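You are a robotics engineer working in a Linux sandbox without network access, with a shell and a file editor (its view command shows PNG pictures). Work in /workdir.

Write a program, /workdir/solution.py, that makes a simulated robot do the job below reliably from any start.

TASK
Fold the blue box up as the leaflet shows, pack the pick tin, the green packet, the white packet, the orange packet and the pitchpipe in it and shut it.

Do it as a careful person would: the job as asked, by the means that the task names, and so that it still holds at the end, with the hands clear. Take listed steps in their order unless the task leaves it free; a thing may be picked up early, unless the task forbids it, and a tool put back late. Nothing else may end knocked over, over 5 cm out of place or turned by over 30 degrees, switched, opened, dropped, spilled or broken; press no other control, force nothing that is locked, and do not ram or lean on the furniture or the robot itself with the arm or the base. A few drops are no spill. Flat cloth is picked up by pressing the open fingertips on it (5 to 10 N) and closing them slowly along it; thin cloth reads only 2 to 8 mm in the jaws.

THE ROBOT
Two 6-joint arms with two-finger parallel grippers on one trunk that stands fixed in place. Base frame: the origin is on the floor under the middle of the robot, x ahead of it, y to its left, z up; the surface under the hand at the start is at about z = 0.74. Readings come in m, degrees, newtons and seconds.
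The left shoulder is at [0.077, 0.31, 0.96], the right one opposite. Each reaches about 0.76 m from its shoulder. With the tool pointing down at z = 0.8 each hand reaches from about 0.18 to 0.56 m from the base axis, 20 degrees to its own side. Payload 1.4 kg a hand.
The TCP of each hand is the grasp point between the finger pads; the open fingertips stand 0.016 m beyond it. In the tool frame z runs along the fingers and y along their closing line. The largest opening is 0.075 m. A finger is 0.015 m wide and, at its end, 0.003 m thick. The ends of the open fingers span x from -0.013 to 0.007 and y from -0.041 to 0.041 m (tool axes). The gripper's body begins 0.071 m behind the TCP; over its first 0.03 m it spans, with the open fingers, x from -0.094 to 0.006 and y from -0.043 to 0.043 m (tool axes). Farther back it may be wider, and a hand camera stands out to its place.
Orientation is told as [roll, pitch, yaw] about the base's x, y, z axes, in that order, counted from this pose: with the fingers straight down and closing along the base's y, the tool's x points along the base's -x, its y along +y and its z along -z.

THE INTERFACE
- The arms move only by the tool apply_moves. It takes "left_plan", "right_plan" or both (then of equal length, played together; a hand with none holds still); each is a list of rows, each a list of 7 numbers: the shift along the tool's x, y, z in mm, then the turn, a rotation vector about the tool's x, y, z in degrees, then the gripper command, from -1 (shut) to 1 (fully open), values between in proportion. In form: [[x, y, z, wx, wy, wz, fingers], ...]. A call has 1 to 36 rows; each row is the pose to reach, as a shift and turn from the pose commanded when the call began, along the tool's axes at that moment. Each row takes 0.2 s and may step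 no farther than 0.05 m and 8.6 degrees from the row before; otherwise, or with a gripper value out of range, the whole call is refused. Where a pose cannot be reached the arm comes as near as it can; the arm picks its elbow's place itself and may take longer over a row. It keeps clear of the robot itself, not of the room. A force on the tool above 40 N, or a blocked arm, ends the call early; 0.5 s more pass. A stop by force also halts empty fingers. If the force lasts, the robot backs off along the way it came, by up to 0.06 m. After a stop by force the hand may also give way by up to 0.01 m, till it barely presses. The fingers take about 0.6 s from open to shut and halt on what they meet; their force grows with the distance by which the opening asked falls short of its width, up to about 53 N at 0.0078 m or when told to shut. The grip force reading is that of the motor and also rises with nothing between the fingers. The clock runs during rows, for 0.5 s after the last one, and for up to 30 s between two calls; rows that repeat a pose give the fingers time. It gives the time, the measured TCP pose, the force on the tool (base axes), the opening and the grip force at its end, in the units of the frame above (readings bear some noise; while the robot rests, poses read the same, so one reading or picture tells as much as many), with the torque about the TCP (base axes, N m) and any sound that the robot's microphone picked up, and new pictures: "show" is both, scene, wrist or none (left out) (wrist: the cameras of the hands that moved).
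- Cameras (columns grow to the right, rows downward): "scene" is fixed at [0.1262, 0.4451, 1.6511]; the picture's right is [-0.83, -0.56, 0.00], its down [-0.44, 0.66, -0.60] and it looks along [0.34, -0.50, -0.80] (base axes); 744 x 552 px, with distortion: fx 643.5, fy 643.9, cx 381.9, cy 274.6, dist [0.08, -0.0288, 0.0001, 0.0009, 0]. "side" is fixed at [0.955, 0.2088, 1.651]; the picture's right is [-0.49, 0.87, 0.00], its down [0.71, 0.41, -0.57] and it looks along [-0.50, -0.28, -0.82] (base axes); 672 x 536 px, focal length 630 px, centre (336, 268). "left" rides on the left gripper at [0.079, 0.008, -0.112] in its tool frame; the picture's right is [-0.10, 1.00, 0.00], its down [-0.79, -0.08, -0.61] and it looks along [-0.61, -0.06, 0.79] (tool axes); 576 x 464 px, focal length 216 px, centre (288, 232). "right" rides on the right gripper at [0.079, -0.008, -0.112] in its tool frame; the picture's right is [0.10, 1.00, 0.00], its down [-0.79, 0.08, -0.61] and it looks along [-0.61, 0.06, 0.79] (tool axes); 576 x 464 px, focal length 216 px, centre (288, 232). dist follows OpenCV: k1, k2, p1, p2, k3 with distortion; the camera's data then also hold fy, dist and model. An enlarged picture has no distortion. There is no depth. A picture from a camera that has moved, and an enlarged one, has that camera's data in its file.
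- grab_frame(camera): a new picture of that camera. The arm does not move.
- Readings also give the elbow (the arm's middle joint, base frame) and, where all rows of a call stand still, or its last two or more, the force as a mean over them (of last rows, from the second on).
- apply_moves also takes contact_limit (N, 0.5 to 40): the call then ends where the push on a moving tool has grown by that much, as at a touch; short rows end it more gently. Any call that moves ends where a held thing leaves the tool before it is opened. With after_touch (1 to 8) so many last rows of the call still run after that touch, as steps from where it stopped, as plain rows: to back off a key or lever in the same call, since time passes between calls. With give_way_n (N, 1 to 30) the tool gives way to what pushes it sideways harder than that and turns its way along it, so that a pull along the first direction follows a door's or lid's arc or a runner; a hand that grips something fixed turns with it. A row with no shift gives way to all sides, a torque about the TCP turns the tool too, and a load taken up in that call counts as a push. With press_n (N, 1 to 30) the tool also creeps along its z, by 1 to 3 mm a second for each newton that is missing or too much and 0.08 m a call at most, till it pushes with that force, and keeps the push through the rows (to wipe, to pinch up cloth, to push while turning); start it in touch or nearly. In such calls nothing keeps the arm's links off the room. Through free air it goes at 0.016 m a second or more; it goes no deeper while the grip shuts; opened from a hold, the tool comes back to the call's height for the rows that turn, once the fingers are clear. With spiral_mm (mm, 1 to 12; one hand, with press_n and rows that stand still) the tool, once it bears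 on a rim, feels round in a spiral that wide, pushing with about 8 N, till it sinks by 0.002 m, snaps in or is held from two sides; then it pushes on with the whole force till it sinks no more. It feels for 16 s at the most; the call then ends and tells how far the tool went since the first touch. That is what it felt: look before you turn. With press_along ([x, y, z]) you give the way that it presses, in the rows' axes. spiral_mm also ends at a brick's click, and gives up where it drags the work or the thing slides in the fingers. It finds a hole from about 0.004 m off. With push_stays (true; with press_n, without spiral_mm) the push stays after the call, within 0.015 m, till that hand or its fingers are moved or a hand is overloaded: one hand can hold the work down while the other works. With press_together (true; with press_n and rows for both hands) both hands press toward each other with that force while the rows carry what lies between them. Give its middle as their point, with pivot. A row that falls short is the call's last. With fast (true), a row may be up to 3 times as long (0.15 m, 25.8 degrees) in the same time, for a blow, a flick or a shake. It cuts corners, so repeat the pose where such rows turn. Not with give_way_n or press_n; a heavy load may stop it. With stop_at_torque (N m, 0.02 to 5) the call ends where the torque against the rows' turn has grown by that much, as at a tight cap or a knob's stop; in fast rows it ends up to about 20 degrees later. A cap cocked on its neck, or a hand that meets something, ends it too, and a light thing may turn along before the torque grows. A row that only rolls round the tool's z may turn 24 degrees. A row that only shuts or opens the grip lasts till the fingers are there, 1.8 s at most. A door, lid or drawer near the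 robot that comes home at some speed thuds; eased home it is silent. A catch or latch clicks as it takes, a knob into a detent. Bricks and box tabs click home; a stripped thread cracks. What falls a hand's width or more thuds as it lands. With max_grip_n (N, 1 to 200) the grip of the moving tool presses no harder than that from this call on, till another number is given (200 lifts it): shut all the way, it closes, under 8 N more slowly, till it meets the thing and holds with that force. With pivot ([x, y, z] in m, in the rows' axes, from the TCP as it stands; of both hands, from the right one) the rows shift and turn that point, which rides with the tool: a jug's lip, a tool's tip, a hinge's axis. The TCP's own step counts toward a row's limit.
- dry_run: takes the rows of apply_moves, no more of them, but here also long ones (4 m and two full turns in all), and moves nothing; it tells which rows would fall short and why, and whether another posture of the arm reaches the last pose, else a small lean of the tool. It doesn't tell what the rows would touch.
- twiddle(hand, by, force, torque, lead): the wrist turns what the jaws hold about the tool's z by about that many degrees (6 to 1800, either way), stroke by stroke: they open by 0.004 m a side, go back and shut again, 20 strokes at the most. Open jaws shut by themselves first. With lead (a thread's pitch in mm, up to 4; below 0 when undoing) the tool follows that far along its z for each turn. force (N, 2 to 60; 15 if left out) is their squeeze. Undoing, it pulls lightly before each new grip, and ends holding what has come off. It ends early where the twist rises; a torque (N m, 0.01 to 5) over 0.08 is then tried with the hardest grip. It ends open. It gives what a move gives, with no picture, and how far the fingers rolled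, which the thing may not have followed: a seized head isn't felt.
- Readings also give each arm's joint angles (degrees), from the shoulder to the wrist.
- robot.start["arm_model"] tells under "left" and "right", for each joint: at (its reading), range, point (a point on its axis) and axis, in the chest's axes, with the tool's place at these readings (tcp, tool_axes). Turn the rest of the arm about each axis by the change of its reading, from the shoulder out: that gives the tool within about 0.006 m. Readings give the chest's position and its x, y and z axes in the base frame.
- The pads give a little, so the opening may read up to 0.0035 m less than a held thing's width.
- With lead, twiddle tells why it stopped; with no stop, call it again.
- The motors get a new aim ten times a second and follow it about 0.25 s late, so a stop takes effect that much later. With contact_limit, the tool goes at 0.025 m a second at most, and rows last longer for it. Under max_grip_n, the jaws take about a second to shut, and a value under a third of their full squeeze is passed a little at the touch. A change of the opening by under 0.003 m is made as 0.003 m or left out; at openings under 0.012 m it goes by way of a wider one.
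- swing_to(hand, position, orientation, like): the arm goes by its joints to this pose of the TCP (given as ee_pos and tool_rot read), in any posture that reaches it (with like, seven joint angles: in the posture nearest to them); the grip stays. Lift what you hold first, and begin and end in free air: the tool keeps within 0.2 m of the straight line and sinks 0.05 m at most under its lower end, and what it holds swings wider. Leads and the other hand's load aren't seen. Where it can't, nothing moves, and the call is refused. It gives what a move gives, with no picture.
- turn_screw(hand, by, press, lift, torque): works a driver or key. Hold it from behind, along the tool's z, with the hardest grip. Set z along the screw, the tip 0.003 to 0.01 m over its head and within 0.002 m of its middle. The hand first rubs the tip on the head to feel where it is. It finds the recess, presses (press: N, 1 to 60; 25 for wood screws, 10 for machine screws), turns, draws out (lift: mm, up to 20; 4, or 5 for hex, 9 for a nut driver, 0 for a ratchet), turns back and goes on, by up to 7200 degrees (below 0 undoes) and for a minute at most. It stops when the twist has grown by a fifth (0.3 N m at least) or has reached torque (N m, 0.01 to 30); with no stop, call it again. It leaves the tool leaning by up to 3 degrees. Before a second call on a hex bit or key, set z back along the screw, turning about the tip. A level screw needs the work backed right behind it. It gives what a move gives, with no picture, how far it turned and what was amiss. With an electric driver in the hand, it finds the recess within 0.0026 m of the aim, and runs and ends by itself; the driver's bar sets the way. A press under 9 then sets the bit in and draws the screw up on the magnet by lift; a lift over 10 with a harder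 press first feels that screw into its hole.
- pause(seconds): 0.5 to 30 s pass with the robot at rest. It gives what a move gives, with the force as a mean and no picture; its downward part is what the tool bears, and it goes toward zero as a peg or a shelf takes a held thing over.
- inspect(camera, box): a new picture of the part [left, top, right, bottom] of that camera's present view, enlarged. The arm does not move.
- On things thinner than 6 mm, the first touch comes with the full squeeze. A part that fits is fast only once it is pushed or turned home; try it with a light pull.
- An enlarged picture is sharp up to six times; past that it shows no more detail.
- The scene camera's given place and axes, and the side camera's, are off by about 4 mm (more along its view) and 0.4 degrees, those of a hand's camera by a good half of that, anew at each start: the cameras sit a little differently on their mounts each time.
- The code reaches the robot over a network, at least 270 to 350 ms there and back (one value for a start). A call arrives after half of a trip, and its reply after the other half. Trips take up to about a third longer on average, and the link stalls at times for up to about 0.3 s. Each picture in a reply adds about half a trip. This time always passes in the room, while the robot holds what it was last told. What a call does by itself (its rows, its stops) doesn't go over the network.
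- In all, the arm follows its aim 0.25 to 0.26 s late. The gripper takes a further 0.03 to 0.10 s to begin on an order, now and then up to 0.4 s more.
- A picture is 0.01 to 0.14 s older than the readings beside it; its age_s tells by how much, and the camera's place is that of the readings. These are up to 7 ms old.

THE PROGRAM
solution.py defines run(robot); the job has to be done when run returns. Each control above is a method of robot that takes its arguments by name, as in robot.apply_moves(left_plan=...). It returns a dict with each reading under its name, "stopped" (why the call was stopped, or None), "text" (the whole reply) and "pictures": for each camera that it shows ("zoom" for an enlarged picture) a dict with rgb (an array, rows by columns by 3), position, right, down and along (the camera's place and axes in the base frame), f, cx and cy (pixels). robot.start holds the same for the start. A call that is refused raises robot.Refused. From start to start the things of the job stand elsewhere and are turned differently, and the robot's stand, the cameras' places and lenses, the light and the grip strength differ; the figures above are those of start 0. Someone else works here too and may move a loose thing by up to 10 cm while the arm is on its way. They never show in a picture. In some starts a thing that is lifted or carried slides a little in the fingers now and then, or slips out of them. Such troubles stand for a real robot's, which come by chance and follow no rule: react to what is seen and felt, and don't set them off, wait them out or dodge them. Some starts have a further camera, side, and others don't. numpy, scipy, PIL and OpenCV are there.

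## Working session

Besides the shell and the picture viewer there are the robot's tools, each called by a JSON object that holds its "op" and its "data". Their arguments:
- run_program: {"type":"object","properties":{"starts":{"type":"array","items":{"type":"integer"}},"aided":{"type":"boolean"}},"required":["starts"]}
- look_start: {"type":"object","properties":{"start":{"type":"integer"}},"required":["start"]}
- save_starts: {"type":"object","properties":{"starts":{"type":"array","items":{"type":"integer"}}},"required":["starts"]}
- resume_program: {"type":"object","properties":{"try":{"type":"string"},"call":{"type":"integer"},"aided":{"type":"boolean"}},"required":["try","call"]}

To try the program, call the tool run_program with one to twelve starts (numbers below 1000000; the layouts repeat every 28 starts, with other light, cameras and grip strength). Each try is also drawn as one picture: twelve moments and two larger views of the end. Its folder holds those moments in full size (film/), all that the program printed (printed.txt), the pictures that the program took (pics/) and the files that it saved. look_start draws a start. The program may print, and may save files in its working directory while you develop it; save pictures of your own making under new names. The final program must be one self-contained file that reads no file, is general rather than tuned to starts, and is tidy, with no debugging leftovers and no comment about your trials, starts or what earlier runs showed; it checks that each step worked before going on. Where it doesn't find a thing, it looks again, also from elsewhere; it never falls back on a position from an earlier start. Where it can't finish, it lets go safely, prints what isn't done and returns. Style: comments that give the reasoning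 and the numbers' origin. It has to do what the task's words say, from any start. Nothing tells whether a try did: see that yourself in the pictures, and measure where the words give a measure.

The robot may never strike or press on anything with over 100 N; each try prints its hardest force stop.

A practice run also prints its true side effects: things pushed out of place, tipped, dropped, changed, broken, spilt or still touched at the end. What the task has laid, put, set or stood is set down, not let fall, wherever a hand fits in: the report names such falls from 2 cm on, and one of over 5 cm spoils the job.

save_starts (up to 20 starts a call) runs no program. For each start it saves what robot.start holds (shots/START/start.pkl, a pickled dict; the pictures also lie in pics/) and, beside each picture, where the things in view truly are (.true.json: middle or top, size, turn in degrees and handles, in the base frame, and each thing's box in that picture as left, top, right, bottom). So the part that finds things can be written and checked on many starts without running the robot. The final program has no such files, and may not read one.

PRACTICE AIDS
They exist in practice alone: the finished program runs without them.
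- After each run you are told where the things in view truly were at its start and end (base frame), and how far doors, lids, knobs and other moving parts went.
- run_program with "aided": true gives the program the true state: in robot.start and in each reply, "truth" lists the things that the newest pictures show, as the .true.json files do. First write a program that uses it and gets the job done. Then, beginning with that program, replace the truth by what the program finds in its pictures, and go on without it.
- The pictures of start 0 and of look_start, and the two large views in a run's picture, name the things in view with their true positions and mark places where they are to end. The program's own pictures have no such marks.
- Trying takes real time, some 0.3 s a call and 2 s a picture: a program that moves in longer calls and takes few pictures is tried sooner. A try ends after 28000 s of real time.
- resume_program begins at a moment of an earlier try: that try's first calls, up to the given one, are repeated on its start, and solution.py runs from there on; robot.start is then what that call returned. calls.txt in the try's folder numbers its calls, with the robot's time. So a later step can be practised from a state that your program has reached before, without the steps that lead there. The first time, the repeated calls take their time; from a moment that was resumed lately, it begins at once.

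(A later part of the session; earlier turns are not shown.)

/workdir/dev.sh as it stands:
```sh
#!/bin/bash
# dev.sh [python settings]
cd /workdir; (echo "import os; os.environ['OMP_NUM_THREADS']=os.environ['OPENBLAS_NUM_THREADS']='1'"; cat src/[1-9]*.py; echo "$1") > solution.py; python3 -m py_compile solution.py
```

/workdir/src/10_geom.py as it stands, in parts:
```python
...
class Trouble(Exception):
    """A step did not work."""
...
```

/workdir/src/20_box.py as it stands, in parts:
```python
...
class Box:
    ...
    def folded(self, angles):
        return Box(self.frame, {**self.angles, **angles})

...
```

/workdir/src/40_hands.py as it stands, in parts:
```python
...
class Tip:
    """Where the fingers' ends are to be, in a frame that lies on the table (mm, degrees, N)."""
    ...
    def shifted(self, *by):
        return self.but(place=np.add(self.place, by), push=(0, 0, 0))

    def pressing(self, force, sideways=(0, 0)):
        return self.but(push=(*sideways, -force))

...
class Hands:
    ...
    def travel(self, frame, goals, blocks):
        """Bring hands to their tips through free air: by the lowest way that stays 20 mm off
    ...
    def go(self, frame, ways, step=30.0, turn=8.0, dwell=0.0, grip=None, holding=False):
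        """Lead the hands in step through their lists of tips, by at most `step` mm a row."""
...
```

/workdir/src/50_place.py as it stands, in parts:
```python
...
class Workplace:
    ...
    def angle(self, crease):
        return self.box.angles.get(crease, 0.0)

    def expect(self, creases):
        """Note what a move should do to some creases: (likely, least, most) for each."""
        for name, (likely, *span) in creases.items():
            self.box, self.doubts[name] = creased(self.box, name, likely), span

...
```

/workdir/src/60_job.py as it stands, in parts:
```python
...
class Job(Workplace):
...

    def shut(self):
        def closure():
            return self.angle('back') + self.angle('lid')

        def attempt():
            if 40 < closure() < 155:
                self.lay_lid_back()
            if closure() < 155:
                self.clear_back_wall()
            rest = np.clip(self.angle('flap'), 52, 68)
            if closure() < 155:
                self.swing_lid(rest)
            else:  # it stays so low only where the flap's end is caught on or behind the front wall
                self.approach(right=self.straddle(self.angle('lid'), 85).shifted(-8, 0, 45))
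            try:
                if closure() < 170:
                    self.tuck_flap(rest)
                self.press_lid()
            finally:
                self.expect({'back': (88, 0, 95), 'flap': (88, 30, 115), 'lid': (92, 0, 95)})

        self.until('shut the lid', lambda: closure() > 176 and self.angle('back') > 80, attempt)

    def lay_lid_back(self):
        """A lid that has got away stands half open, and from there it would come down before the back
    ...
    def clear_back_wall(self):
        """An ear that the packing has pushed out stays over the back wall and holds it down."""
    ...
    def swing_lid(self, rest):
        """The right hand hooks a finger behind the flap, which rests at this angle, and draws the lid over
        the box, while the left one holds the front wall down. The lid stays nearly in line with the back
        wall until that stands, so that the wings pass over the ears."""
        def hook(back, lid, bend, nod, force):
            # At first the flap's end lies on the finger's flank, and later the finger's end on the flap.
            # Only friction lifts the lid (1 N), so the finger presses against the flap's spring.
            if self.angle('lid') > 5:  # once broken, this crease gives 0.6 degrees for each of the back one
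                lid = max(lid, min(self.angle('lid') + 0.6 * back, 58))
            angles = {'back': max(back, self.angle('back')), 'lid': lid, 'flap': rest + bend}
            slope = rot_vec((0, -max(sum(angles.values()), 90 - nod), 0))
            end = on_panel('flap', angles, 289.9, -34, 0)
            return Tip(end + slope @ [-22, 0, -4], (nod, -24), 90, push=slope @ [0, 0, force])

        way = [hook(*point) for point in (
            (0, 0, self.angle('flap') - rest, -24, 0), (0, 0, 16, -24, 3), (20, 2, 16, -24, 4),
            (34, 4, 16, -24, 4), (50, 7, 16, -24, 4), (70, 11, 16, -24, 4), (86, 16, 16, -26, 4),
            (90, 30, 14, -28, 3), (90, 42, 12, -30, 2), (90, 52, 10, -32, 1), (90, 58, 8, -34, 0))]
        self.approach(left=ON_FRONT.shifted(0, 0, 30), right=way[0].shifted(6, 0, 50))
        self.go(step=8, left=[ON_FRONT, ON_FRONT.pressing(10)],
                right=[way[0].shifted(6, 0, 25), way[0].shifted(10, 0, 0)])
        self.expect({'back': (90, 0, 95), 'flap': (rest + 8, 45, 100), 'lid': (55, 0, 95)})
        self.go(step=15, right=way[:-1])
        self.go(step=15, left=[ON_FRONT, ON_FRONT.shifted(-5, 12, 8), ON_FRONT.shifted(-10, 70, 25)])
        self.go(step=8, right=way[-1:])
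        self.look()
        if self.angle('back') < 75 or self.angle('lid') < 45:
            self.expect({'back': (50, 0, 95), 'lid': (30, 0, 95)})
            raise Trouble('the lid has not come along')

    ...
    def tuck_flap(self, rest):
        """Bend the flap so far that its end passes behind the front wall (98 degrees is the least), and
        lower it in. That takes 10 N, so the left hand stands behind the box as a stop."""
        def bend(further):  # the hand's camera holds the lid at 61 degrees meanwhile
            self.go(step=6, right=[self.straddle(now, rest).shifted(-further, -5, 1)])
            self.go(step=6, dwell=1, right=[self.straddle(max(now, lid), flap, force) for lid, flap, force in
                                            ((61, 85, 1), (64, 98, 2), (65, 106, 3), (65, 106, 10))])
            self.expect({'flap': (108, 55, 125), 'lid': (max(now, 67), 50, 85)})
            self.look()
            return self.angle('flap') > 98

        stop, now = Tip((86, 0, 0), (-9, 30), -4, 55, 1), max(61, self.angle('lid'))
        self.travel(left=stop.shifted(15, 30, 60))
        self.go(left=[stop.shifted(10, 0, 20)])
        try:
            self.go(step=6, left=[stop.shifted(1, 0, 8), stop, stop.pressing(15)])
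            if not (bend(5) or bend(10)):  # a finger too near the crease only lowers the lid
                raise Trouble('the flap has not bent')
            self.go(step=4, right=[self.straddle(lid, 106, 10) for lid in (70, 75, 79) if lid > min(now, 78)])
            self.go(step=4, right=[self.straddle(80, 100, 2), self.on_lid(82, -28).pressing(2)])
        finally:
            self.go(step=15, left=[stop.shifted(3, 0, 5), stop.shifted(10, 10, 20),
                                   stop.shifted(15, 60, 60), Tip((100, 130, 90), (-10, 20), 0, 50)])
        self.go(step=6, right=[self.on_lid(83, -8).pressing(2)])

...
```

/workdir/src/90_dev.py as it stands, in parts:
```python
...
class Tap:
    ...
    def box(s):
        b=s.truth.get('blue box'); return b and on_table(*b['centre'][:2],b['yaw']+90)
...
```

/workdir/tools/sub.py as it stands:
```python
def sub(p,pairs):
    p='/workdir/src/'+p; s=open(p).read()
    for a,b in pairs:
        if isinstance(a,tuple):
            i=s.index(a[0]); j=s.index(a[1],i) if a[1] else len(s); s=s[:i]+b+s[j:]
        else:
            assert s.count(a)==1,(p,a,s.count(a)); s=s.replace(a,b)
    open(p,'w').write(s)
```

View /workdir/v/a.png

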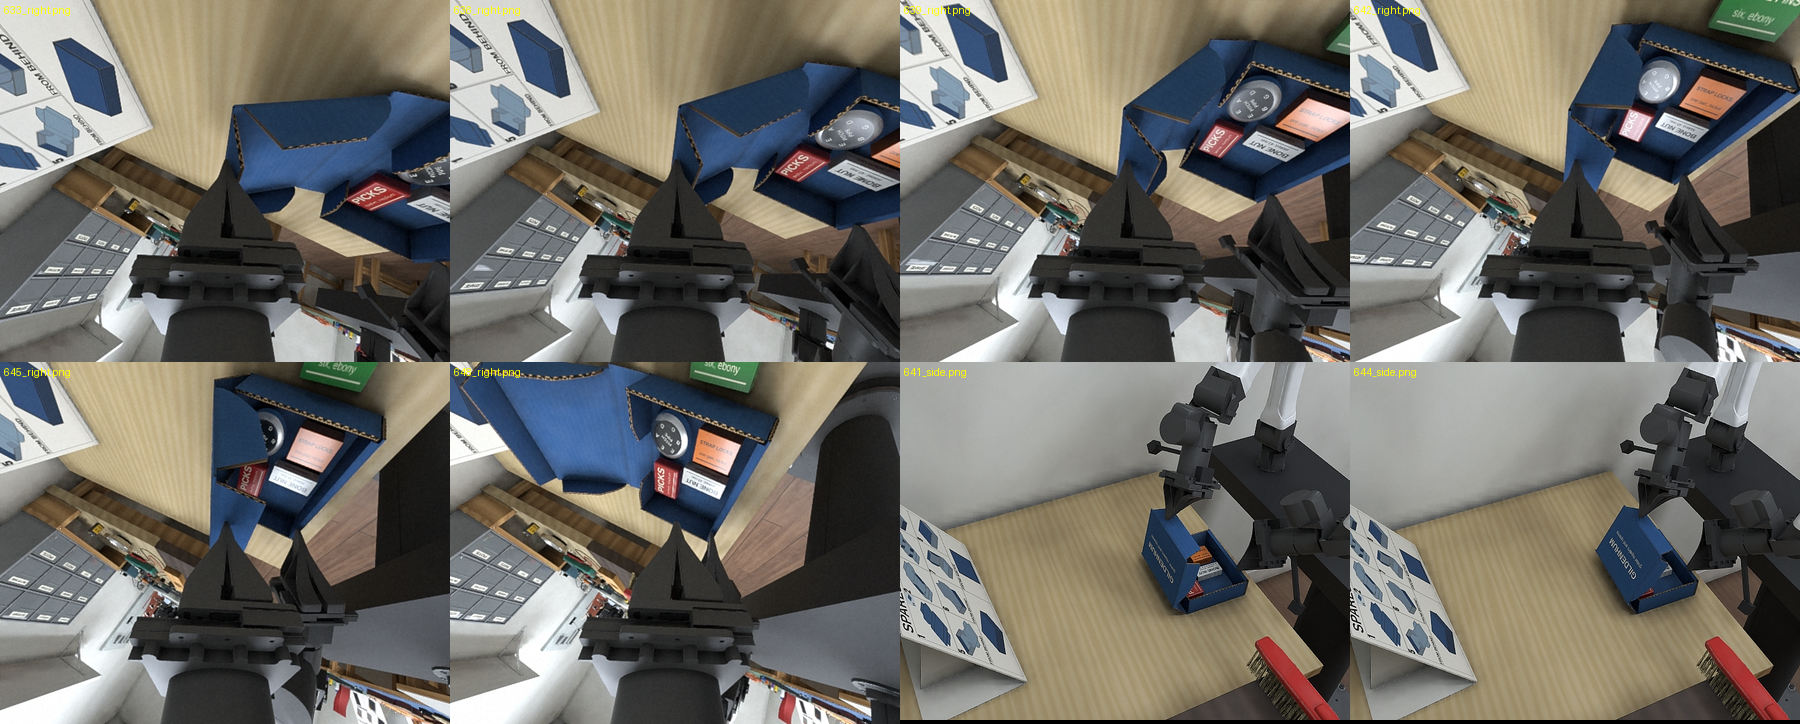

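```bash
cd /workdir && python3 - <<'E'
import sys
sys.path.insert(0,'tools')
from sub import sub
sub('60_job.py',[("""            if self.angle('lid') > 5:  # once broken, this crease gives 0.6 degrees for each of the back one
                lid = max(lid, min(self.angle('lid') + 0.6 * back, 58))
            angles = {'back': max(back, self.angle('back')), 'lid': lid, 'flap': rest + bend}
""","""            angles = {**creases(back, lid), 'flap': rest + bend}
"""),
("""        wall until that stands, so that the wings pass over the ears.\"\"\"
""","""        wall until that stands, so that the wings pass over the ears.\"\"\"
        def creases(back, lid):
            if self.angle('lid') > 5:  # it has been folded before, and now gives as much as the back wall
                back, lid = 0.53 * (back + lid), max(0.47 * (back + lid), self.angle('lid'))
            return {'back': max(back, self.angle('back')), 'lid': lid}

"""),
("""        self.expect({'back': (90, 0, 95), 'flap': (rest + 8, 45, 100), 'lid': (55, 0, 95)})
""","""        back, lid = creases(90, 55).values()
        self.expect({'back': (back, 0, 95), 'flap': (rest + 8, 45, 100), 'lid': (lid, 0, 95)})
"""),
("""        if self.angle('back') < 75 or self.angle('lid') < 45:
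""","""        if self.angle('back') < 62 or self.closure() < 128:
"""),
("""    def shut(self):
        def closure():
            return self.angle('back') + self.angle('lid')

        def attempt():
            if 40 < closure() < 155:
                self.lay_lid_back()
            if closure() < 155:
                self.clear_back_wall()
            rest = np.clip(self.angle('flap'), 52, 68)
            if closure() < 155:
""","""    def closure(self):
        return self.angle('back') + self.angle('lid')

    def shut(self):
        def attempt():
            if 40 < self.closure() < 155:
                self.lay_lid_back()
            if self.closure() < 155:
                self.clear_back_wall()
            rest = np.clip(self.angle('flap'), 52, 68)
            if self.closure() < 155:
"""),
("                if closure() < 170:","                if self.closure() < 170:"),
("lambda: closure() > 176","lambda: self.closure() > 176"),
("""        stop, now = Tip((86, 0, 0), (-9, 30), -4, 55, 1), max(61, self.angle('lid'))
        self.travel(left=stop.shifted(15, 30, 60))
        self.go(left=[stop.shifted(10, 0, 20)])
        try:
            self.go(step=6, left=[stop.shifted(1, 0, 8), stop, stop.pressing(15)])
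            if not (bend(5) or bend(10)):  # a finger too near the crease only lowers the lid
                raise Trouble('the flap has not bent')
""","""        stop, now = Tip((86, 0, 0), (-9, 30), -4, 55, 1), max(61, self.closure() - 90)
        lag = 48 * max(0, math.cos(math.radians(self.angle('back'))))  # of the back wall's top
        self.travel(left=stop.shifted(15 + lag, 30, 60))
        self.go(left=[stop.shifted(10 + lag, 0, 20)])
        try:
            self.go(step=6, left=[stop.shifted(1, 0, 8), stop, stop.pressing(15)])
            self.box = self.box.folded({'back': 90})
            # A finger too near the crease only lowers the lid. The flap is hard to see between the
            # hands, so whether it has gone in is judged by whether the lid stays down.
            if not bend(5):
                bend(10)
""")])
E
cat > /tmp/x.py <<'E'
FINE=False
def BODY(J): J.places={}; J.shut()
E
./dev.sh "$(cat exp/x45.py /tmp/x.py)"
```

```text
(no output)
```

{"op": "resume_program", "data": {"try": "109_start511", "call": 560, "aided": true}}

```text
start 511: the program ran to its end; ended at 1387 s after 147 calls; force stops 0; side effects: none; picture: runs/113_start511/film.png
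truly, at the start (base frame, m): blue box middle [0.404, -0.213, 0.741], turned -75.0 degrees; pick tin middle [0.314, -0.007, 0.748], turned -144.0 degrees; blue box inside top [0.406, -0.213, 0.743], turned -75.0 degrees; green packet middle [0.399, -0.02, 0.749], turned -178.0 degrees; white packet middle [0.511, 0.041, 0.748], turned -38.0 degrees; orange packet middle [0.371, -0.473, 0.75], turned -128.0 degrees; pitchpipe middle [0.546, -0.389, 0.748], turned -28.0 degrees; hand brush middle [0.405, 0.285, 0.889], turned -88.0 degrees; blue box right front ear middle [0.339, -0.345, 0.741], turned to -0.0 degrees (shut 90.0, open 0.0); sponge middle [0.402, 0.575, 0.866]; blue box right side middle [0.433, -0.32, 0.741], turned to 0.0 degrees (shut 90.0, open 0.0); blue box wall top middle [0.286, -0.245, 0.741], turned to -0.0 degrees (shut 90.0, open 0.0); blue box front wall middle [0.312, -0.238, 0.741], turned to -0.0 degrees (shut 90.0, open 0.0); blue box inner wall middle [0.261, -0.252, 0.741], turned to -0.0 degrees (shut 90.0, open 0.0); sanding block middle [0.485, 0.575, 0.865], turned -84.0 degrees; maple blank middle [0.574, 0.47, 0.862], turned -90.0 degrees
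truly, at the end (base frame, m): blue box middle [0.336, -0.127, 0.741], turned -90.0 degrees; pick tin middle [0.374, -0.098, 0.751], turned -89.0 degrees; blue box inside top [0.338, -0.127, 0.743], turned -90.0 degrees; green packet middle [0.337, -0.256, 0.749], turned -179.0 degrees; white packet middle [0.314, -0.124, 0.751], turned 0.0 degrees; orange packet middle [0.31, -0.173, 0.753], turned 180.0 degrees; pitchpipe middle [0.374, -0.167, 0.751], turned -27.0 degrees; blue box left front ear middle [0.268, -0.069, 0.765], turned to 89.6 degrees (shut 90.0, open 0.0); blue box wall top middle [0.268, -0.126, 0.789], turned to 90.1 degrees (shut 90.0, open 0.0); blue box left side middle [0.337, -0.04, 0.765], turned to 89.2 degrees (shut 90.0, open 0.0); blue box right front ear middle [0.268, -0.184, 0.765], turned to 89.6 degrees (shut 90.0, open 0.0); blue box inner wall middle [0.272, -0.126, 0.765], turned to 89.1 degrees (shut 90.0, open 0.0); blue box front wall middle [0.264, -0.126, 0.765], turned to 89.4 degrees (shut 90.0, open 0.0); blue box right side middle [0.336, -0.213, 0.765], turned to 90.0 degrees (shut 90.0, open 0.0); blue box left back ear middle [0.404, -0.067, 0.765], turned to 91.7 degrees (shut 90.0, open 0.0); blue box right back ear middle [0.404, -0.187, 0.765], turned to 89.3 degrees (shut 90.0, open 0.0)
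truly, parts that move: blue box right front ear turns from 90 (shut) to 0 (open) degrees: -0 at the start, -0 to 89.6 on the way, 89.6 at the end; blue box right side turns from 90 (shut) to 0 (open) degrees: 0 at the start, 0 to 90.1 on the way, 90 at the end; blue box wall top turns from 90 (shut) to 0 (open) degrees: -0 at the start, -0 to 90.1 on the way, 90.1 at the end; blue box front wall turns from 90 (shut) to 0 (open) degrees: -0 at the start, -0 to 89.4 on the way, 89.4 at the end; blue box inner wall turns from 90 (shut) to 0 (open) degrees: -0 at the start, -0 to 89.1 on the way, 89.1 at the end; blue box left front ear turns from 90 (shut) to 0 (open) degrees: 89.6 at the start, 89.6 to 89.6 on the way, 89.6 at the end; blue box right lid wing turns from 90 (shut) to 0 (open) degrees: 91.2 at the start, 91.1 to 91.2 on the way, 91.1 at the end; blue box lid turns from 90 (shut) to 0 (open) degrees: 9.9 at the start, 9.9 to 22.7 on the way, 22.7 at the end
end
```

```bash
cd /workdir; cat runs/113_start511/log.txt | cut -c1-200 | head -70; ls runs/113_start511/pics | grep png | tr '\n' ' '
```

```text
>> 561 RESYNC left confirm_aim:1055
>> 562 RESYNC right confirm_aim:1055
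567 LOOK run:2369 4p 1.8s 851/769 e(-0,-1)-0.4 s(1,-1)3 back:5(0) lid:10(10) lbe:90(0) rs:91(0) rfe:88(0) rbe:90(0)
568 fine:2372 l(-68,55,80)w0F(1,-2,-2) r(271,-35,112)w0F(-6,0,-1) box(-0,-1,1)-0/0 lbe:89 
572 LOOK swing_lid:2154 4p 0.5s 871/805 e(-0,-1)-0.4 s(1,-1)3 rs:91(0) rfe:88(0) rbe:90(0)
573 fine:2372 l(-67,52,54)w0F(-1,-1,8) r(272,-35,62)w0F(-6,-1,2) box(-0,-1,1)-0/0 
574 fine:2372 l(-67,52,54)w0F(0,0,6) r(-36,-34,123)w0F(4,1,-1) box(-0,-1,1)-0/0 rs:90 rbe:90 back:10 
575 fine:2372 l(-78,124,76)w0F(1,-3,-3) box(-0,-1,1)-0/0 
576 fine:2372 r(-48,-34,110)w0F(2,0,0) box(-0,-1,1)-0/0 
580 LOOK swing_lid:2162 4p 18.0s 928/860 e(-0,-2)-0.2 s(1,-1)3 back:10(10) lid:17(10) flap:69(70)
>> Could not shut the lid (the lid has not come along); looking again.
581 fine:2372 l(-79,123,76)w30F(1,0,0) box(-0,-2,1)-0/0 
582 fine:2372 r(-47,-34,112)w30F(2,2,1) box(-0,-2,1)-0/0 
583 fine:2372 box(-0,-2,1)-0/0 
587 LOOK until:1194 4p 2.7s 991/930 e(-0,-1)-0.2 s(1,-1)3 back:10(10) lid:17(10)
588 fine:2372 l(-69,57,80)w0F(-1,3,2) box(-0,-1,1)-0/0 lid:16 
592 LOOK swing_lid:2154 4p 0.5s 946/889 e(0,-1)-0.3 s(1,-1)3 top:97(90)
593 fine:2372 l(-67,53,52)w0F(0,0,9) r(256,-35,91)w0F(0,-1,2) box(-1,-1,1)-0/0 
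594 fine:2372 r(-37,-34,122)w0F(1,1,0) box(-2,-1,1)-0/0 
595 fine:2372 l(-78,124,76)w0F(1,-4,-3) box(-3,-0,1)-0/0 
596 fine:2372 r(-48,-34,110)w0F(2,1,1) box(-3,-0,1)-0/0 
600 LOOK swing_lid:2162 4p 19.8s 957/885 e(-1,-2)-0.6 s(-1,1)4 back:11(10) lid:19(16) flap:69(70) rfe:96(90)
>> Could not shut the lid (the lid has not come along); looking again.
601 fine:2372 l(-76,123,76)w30F(-1,-1,0) box(-1,-2,1)-1/0 
602 fine:2372 r(-46,-36,110)w30F(3,1,0) box(-1,-2,1)-1/0 
603 fine:2372 box(-1,-2,1)-1/0 
607 LOOK until:1194 4p 3.0s 977/925 e(-1,-2)-0.6 s(-1,0)4 back:11(10) lid:20(16) rfe:96(90)
608 fine:2372 l(-69,56,81)w0F(-1,1,1) box(-1,-2,1)-1/0 lid:18 
612 LOOK swing_lid:2154 4p 0.5s 963/894 e(-1,-2)-0.7 s(-1,0)4 rfe:96(90)
613 fine:2372 l(-67,53,53)w0F(0,-1,8) r(250,-35,99)w0F(0,-1,1) box(-1,-2,1)0/0 
614 fine:2372 r(-37,-34,122)w0F(2,-1,2) box(-1,-2,1)0/0 
615 fine:2372 l(-77,124,77)w0F(0,-2,-1) r(-37,-35,122)w0F(2,2,0) box(-3,0,1)-1/0 back:12 
616 fine:2372 r(-47,-35,111)w0F(2,1,1) box(-3,0,1)-1/0 
620 LOOK swing_lid:2162 4p 18.7s 956/885 e(-1,-2)-0.8 s(-3,3)4 back:12(12) lid:20(18) flap:69(70) rfe:97(90)
>> Could not shut the lid (the lid has not come along); looking again.
621 fine:2372 l(-76,123,76)w30F(0,-2,1) box(-1,-2,1)-1/0 
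622 fine:2372 r(-45,-37,111)w30F(2,2,1) box(-1,-2,1)-1/0 
623 fine:2372 box(-1,-2,1)-1/0 
627 LOOK until:1194 4p 2.7s 959/911 e(-1,-2)-0.8 s(-3,2)4 back:11(12) lid:21(18) rfe:97(90)
628 fine:2372 l(-69,57,80)w0F(-1,3,1) box(-1,-2,1)-1/0 
632 LOOK swing_lid:2154 4p 0.5s 953/881 e(-1,-2)-1.0 s(-3,2)4 top:97(90) rfe:97(90)
633 fine:2372 l(-67,53,53)w0F(1,1,8) r(247,-35,102)w0F(0,0,1) box(-1,-2,1)-0/0 
634 fine:2372 l(-67,53,53)w0F(0,2,6) r(-37,-34,122)w0F(3,0,0) box(-1,-2,1)-0/0 lbe:91 
635 fine:2372 l(-78,125,75)w0F(0,-2,-2) box(-3,-1,1)-0/0 
636 fine:2372 r(-47,-34,111)w0F(1,1,2) box(-3,-1,1)-0/0 
640 LOOK swing_lid:2162 4p 19.9s 936/873 e(-1,-2)0.0 s(-5,4)4 back:12(12) lid:22(18) flap:70(70) rfe:99(90)
>> Could not shut the lid (the lid has not come along); looking again.
641 fine:2372 l(-77,122,76)w30F(1,0,-1) box(-1,-2,1)0/0 
642 fine:2372 r(-45,-36,111)w30F(2,2,0) box(-1,-2,1)0/0 
643 fine:2372 box(-1,-2,1)0/0 
647 LOOK until:1194 4p 2.7s 949/900 e(-1,-2)-0.0 s(-5,3)4 back:11(12) lid:22(18) rfe:99(90)
648 fine:2372 l(-69,57,80)w0F(0,1,2) box(-1,-2,1)-0/0 lid:20 
652 LOOK swing_lid:2154 4p 0.5s 949/876 e(-1,-2)-0.2 s(-5,3)4 top:97(90) rfe:99(90)
653 fine:2372 l(-67,53,53)w0F(2,0,8) r(245,-35,103)w0F(-2,0,1) box(-1,-2,1)-0/0 
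654 fine:2372 r(-37,-35,122)w0F(3,1,-1) box(-1,-2,1)-0/0 
655 fine:2372 l(-77,125,77)w0F(1,-3,-2) box(-3,-0,1)-0/0 
656 fine:2372 r(-47,-35,111)w0F(3,1,1) box(-3,-0,1)-0/0 
660 LOOK swing_lid:2162 4p 19.2s 931/871 e(-1,-2)-0.3 s(-7,5)4 top:96(90) back:12(12) lid:23(20) flap:70(70) rfe:97(90)
>> Could not shut the lid (the lid has not come along); looking again.
661 fine:2372 l(-76,124,76)w30F(0,-1,0) box(-1,-2,1)-0/0 
662 fine:2372 r(-45,-37,111)w30F(2,1,0) box(-1,-2,1)-0/0 
663 fine:2372 box(-1,-2,1)-0/0 
667 LOOK until:1194 4p 2.7s 936/887 e(-1,-2)-0.3 s(-7,5)4 back:12(12) lid:23(20) rfe:97(90)
668 fine:2372 l(-69,56,80)w0F(-1,2,1) box(-1,-2,1)-0/0 
672 LOOK swing_lid:2154 4p 0.5s 953/883 e(-1,-2)-0.5 s(-8,5)5 top:98(90) rfe:97(90)
673 fine:2372 l(-67,52,53)w0F(-1,2,7) r(241,-35,107)w0F(0,-1,2) box(-2,-1,1)0/0 
674 fine:2372 r(-38,-34,122)w0F(0,-1,3) box(-2,-1,1)0/0 
675 fine:2372 l(-78,125,76)w0F(1,-2,-2) box(-4,0,1)-1/0 
676 fine:2372 r(-47,-34,110)w0F(0,0,2) box(-4,0,1)-1/0 
680 LOOK swing_lid:2162 4p 19.2s 934/868 e(-1,-3)-0.9 s(-11,7)5 top:97(90) back:13(12) lid:24(20) flap:71(70) rfe:98(90)
614_right.png 617_side.png 618_side.png 619_scene.png 620_left.png 621_right.png 623_side.png 624_scene.png 625_left.png 626_right.png 631_side.png 632_scene.png 633_left.png 634_right.png 638_side.png 639_scene.png 640_left.png 641_right.png 643_side.png 644_scene.png 645_left.png 646_right.png 651_side.png 652_scene.png 653_left.png 654_right.png 658_side.png 659_scene.png 660_left.png 661_right.png 663_side.png 664_scene.png 665_left.png 666_right.png 671_side.png 672_scene.png 673_left.png 674_right.png 678_side.png 679_scene.png 680_left.png 681_right.png 683_side.png 684_scene.png 685_left.png 686_right.png 691_side.png 692_scene.png 693_left.png 694_right.png 698_side.png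 699_scene.png 700_left.png 701_right.png 703_side.png 704_scene.png 705_left.png 706_right.png 711_side.png 712_scene.png 713_left.png 714_right.png 718_side.png 719_scene.png 720_left.png 721_right.png 723_side.png 724_scene.png 725_left.png 726_right.png 731_side.png 732_scene.png 733_left.png 734_right.png 738_side.png 739_scene.png 740_left.png 741_right.png 743_side.png 744_scene.png 745_left.png 746_right.png 751_side.png 752_scene.png 753_left.png 754_right.png 758_side.png 759_scene.png 760_left.png 761_right.png 
```

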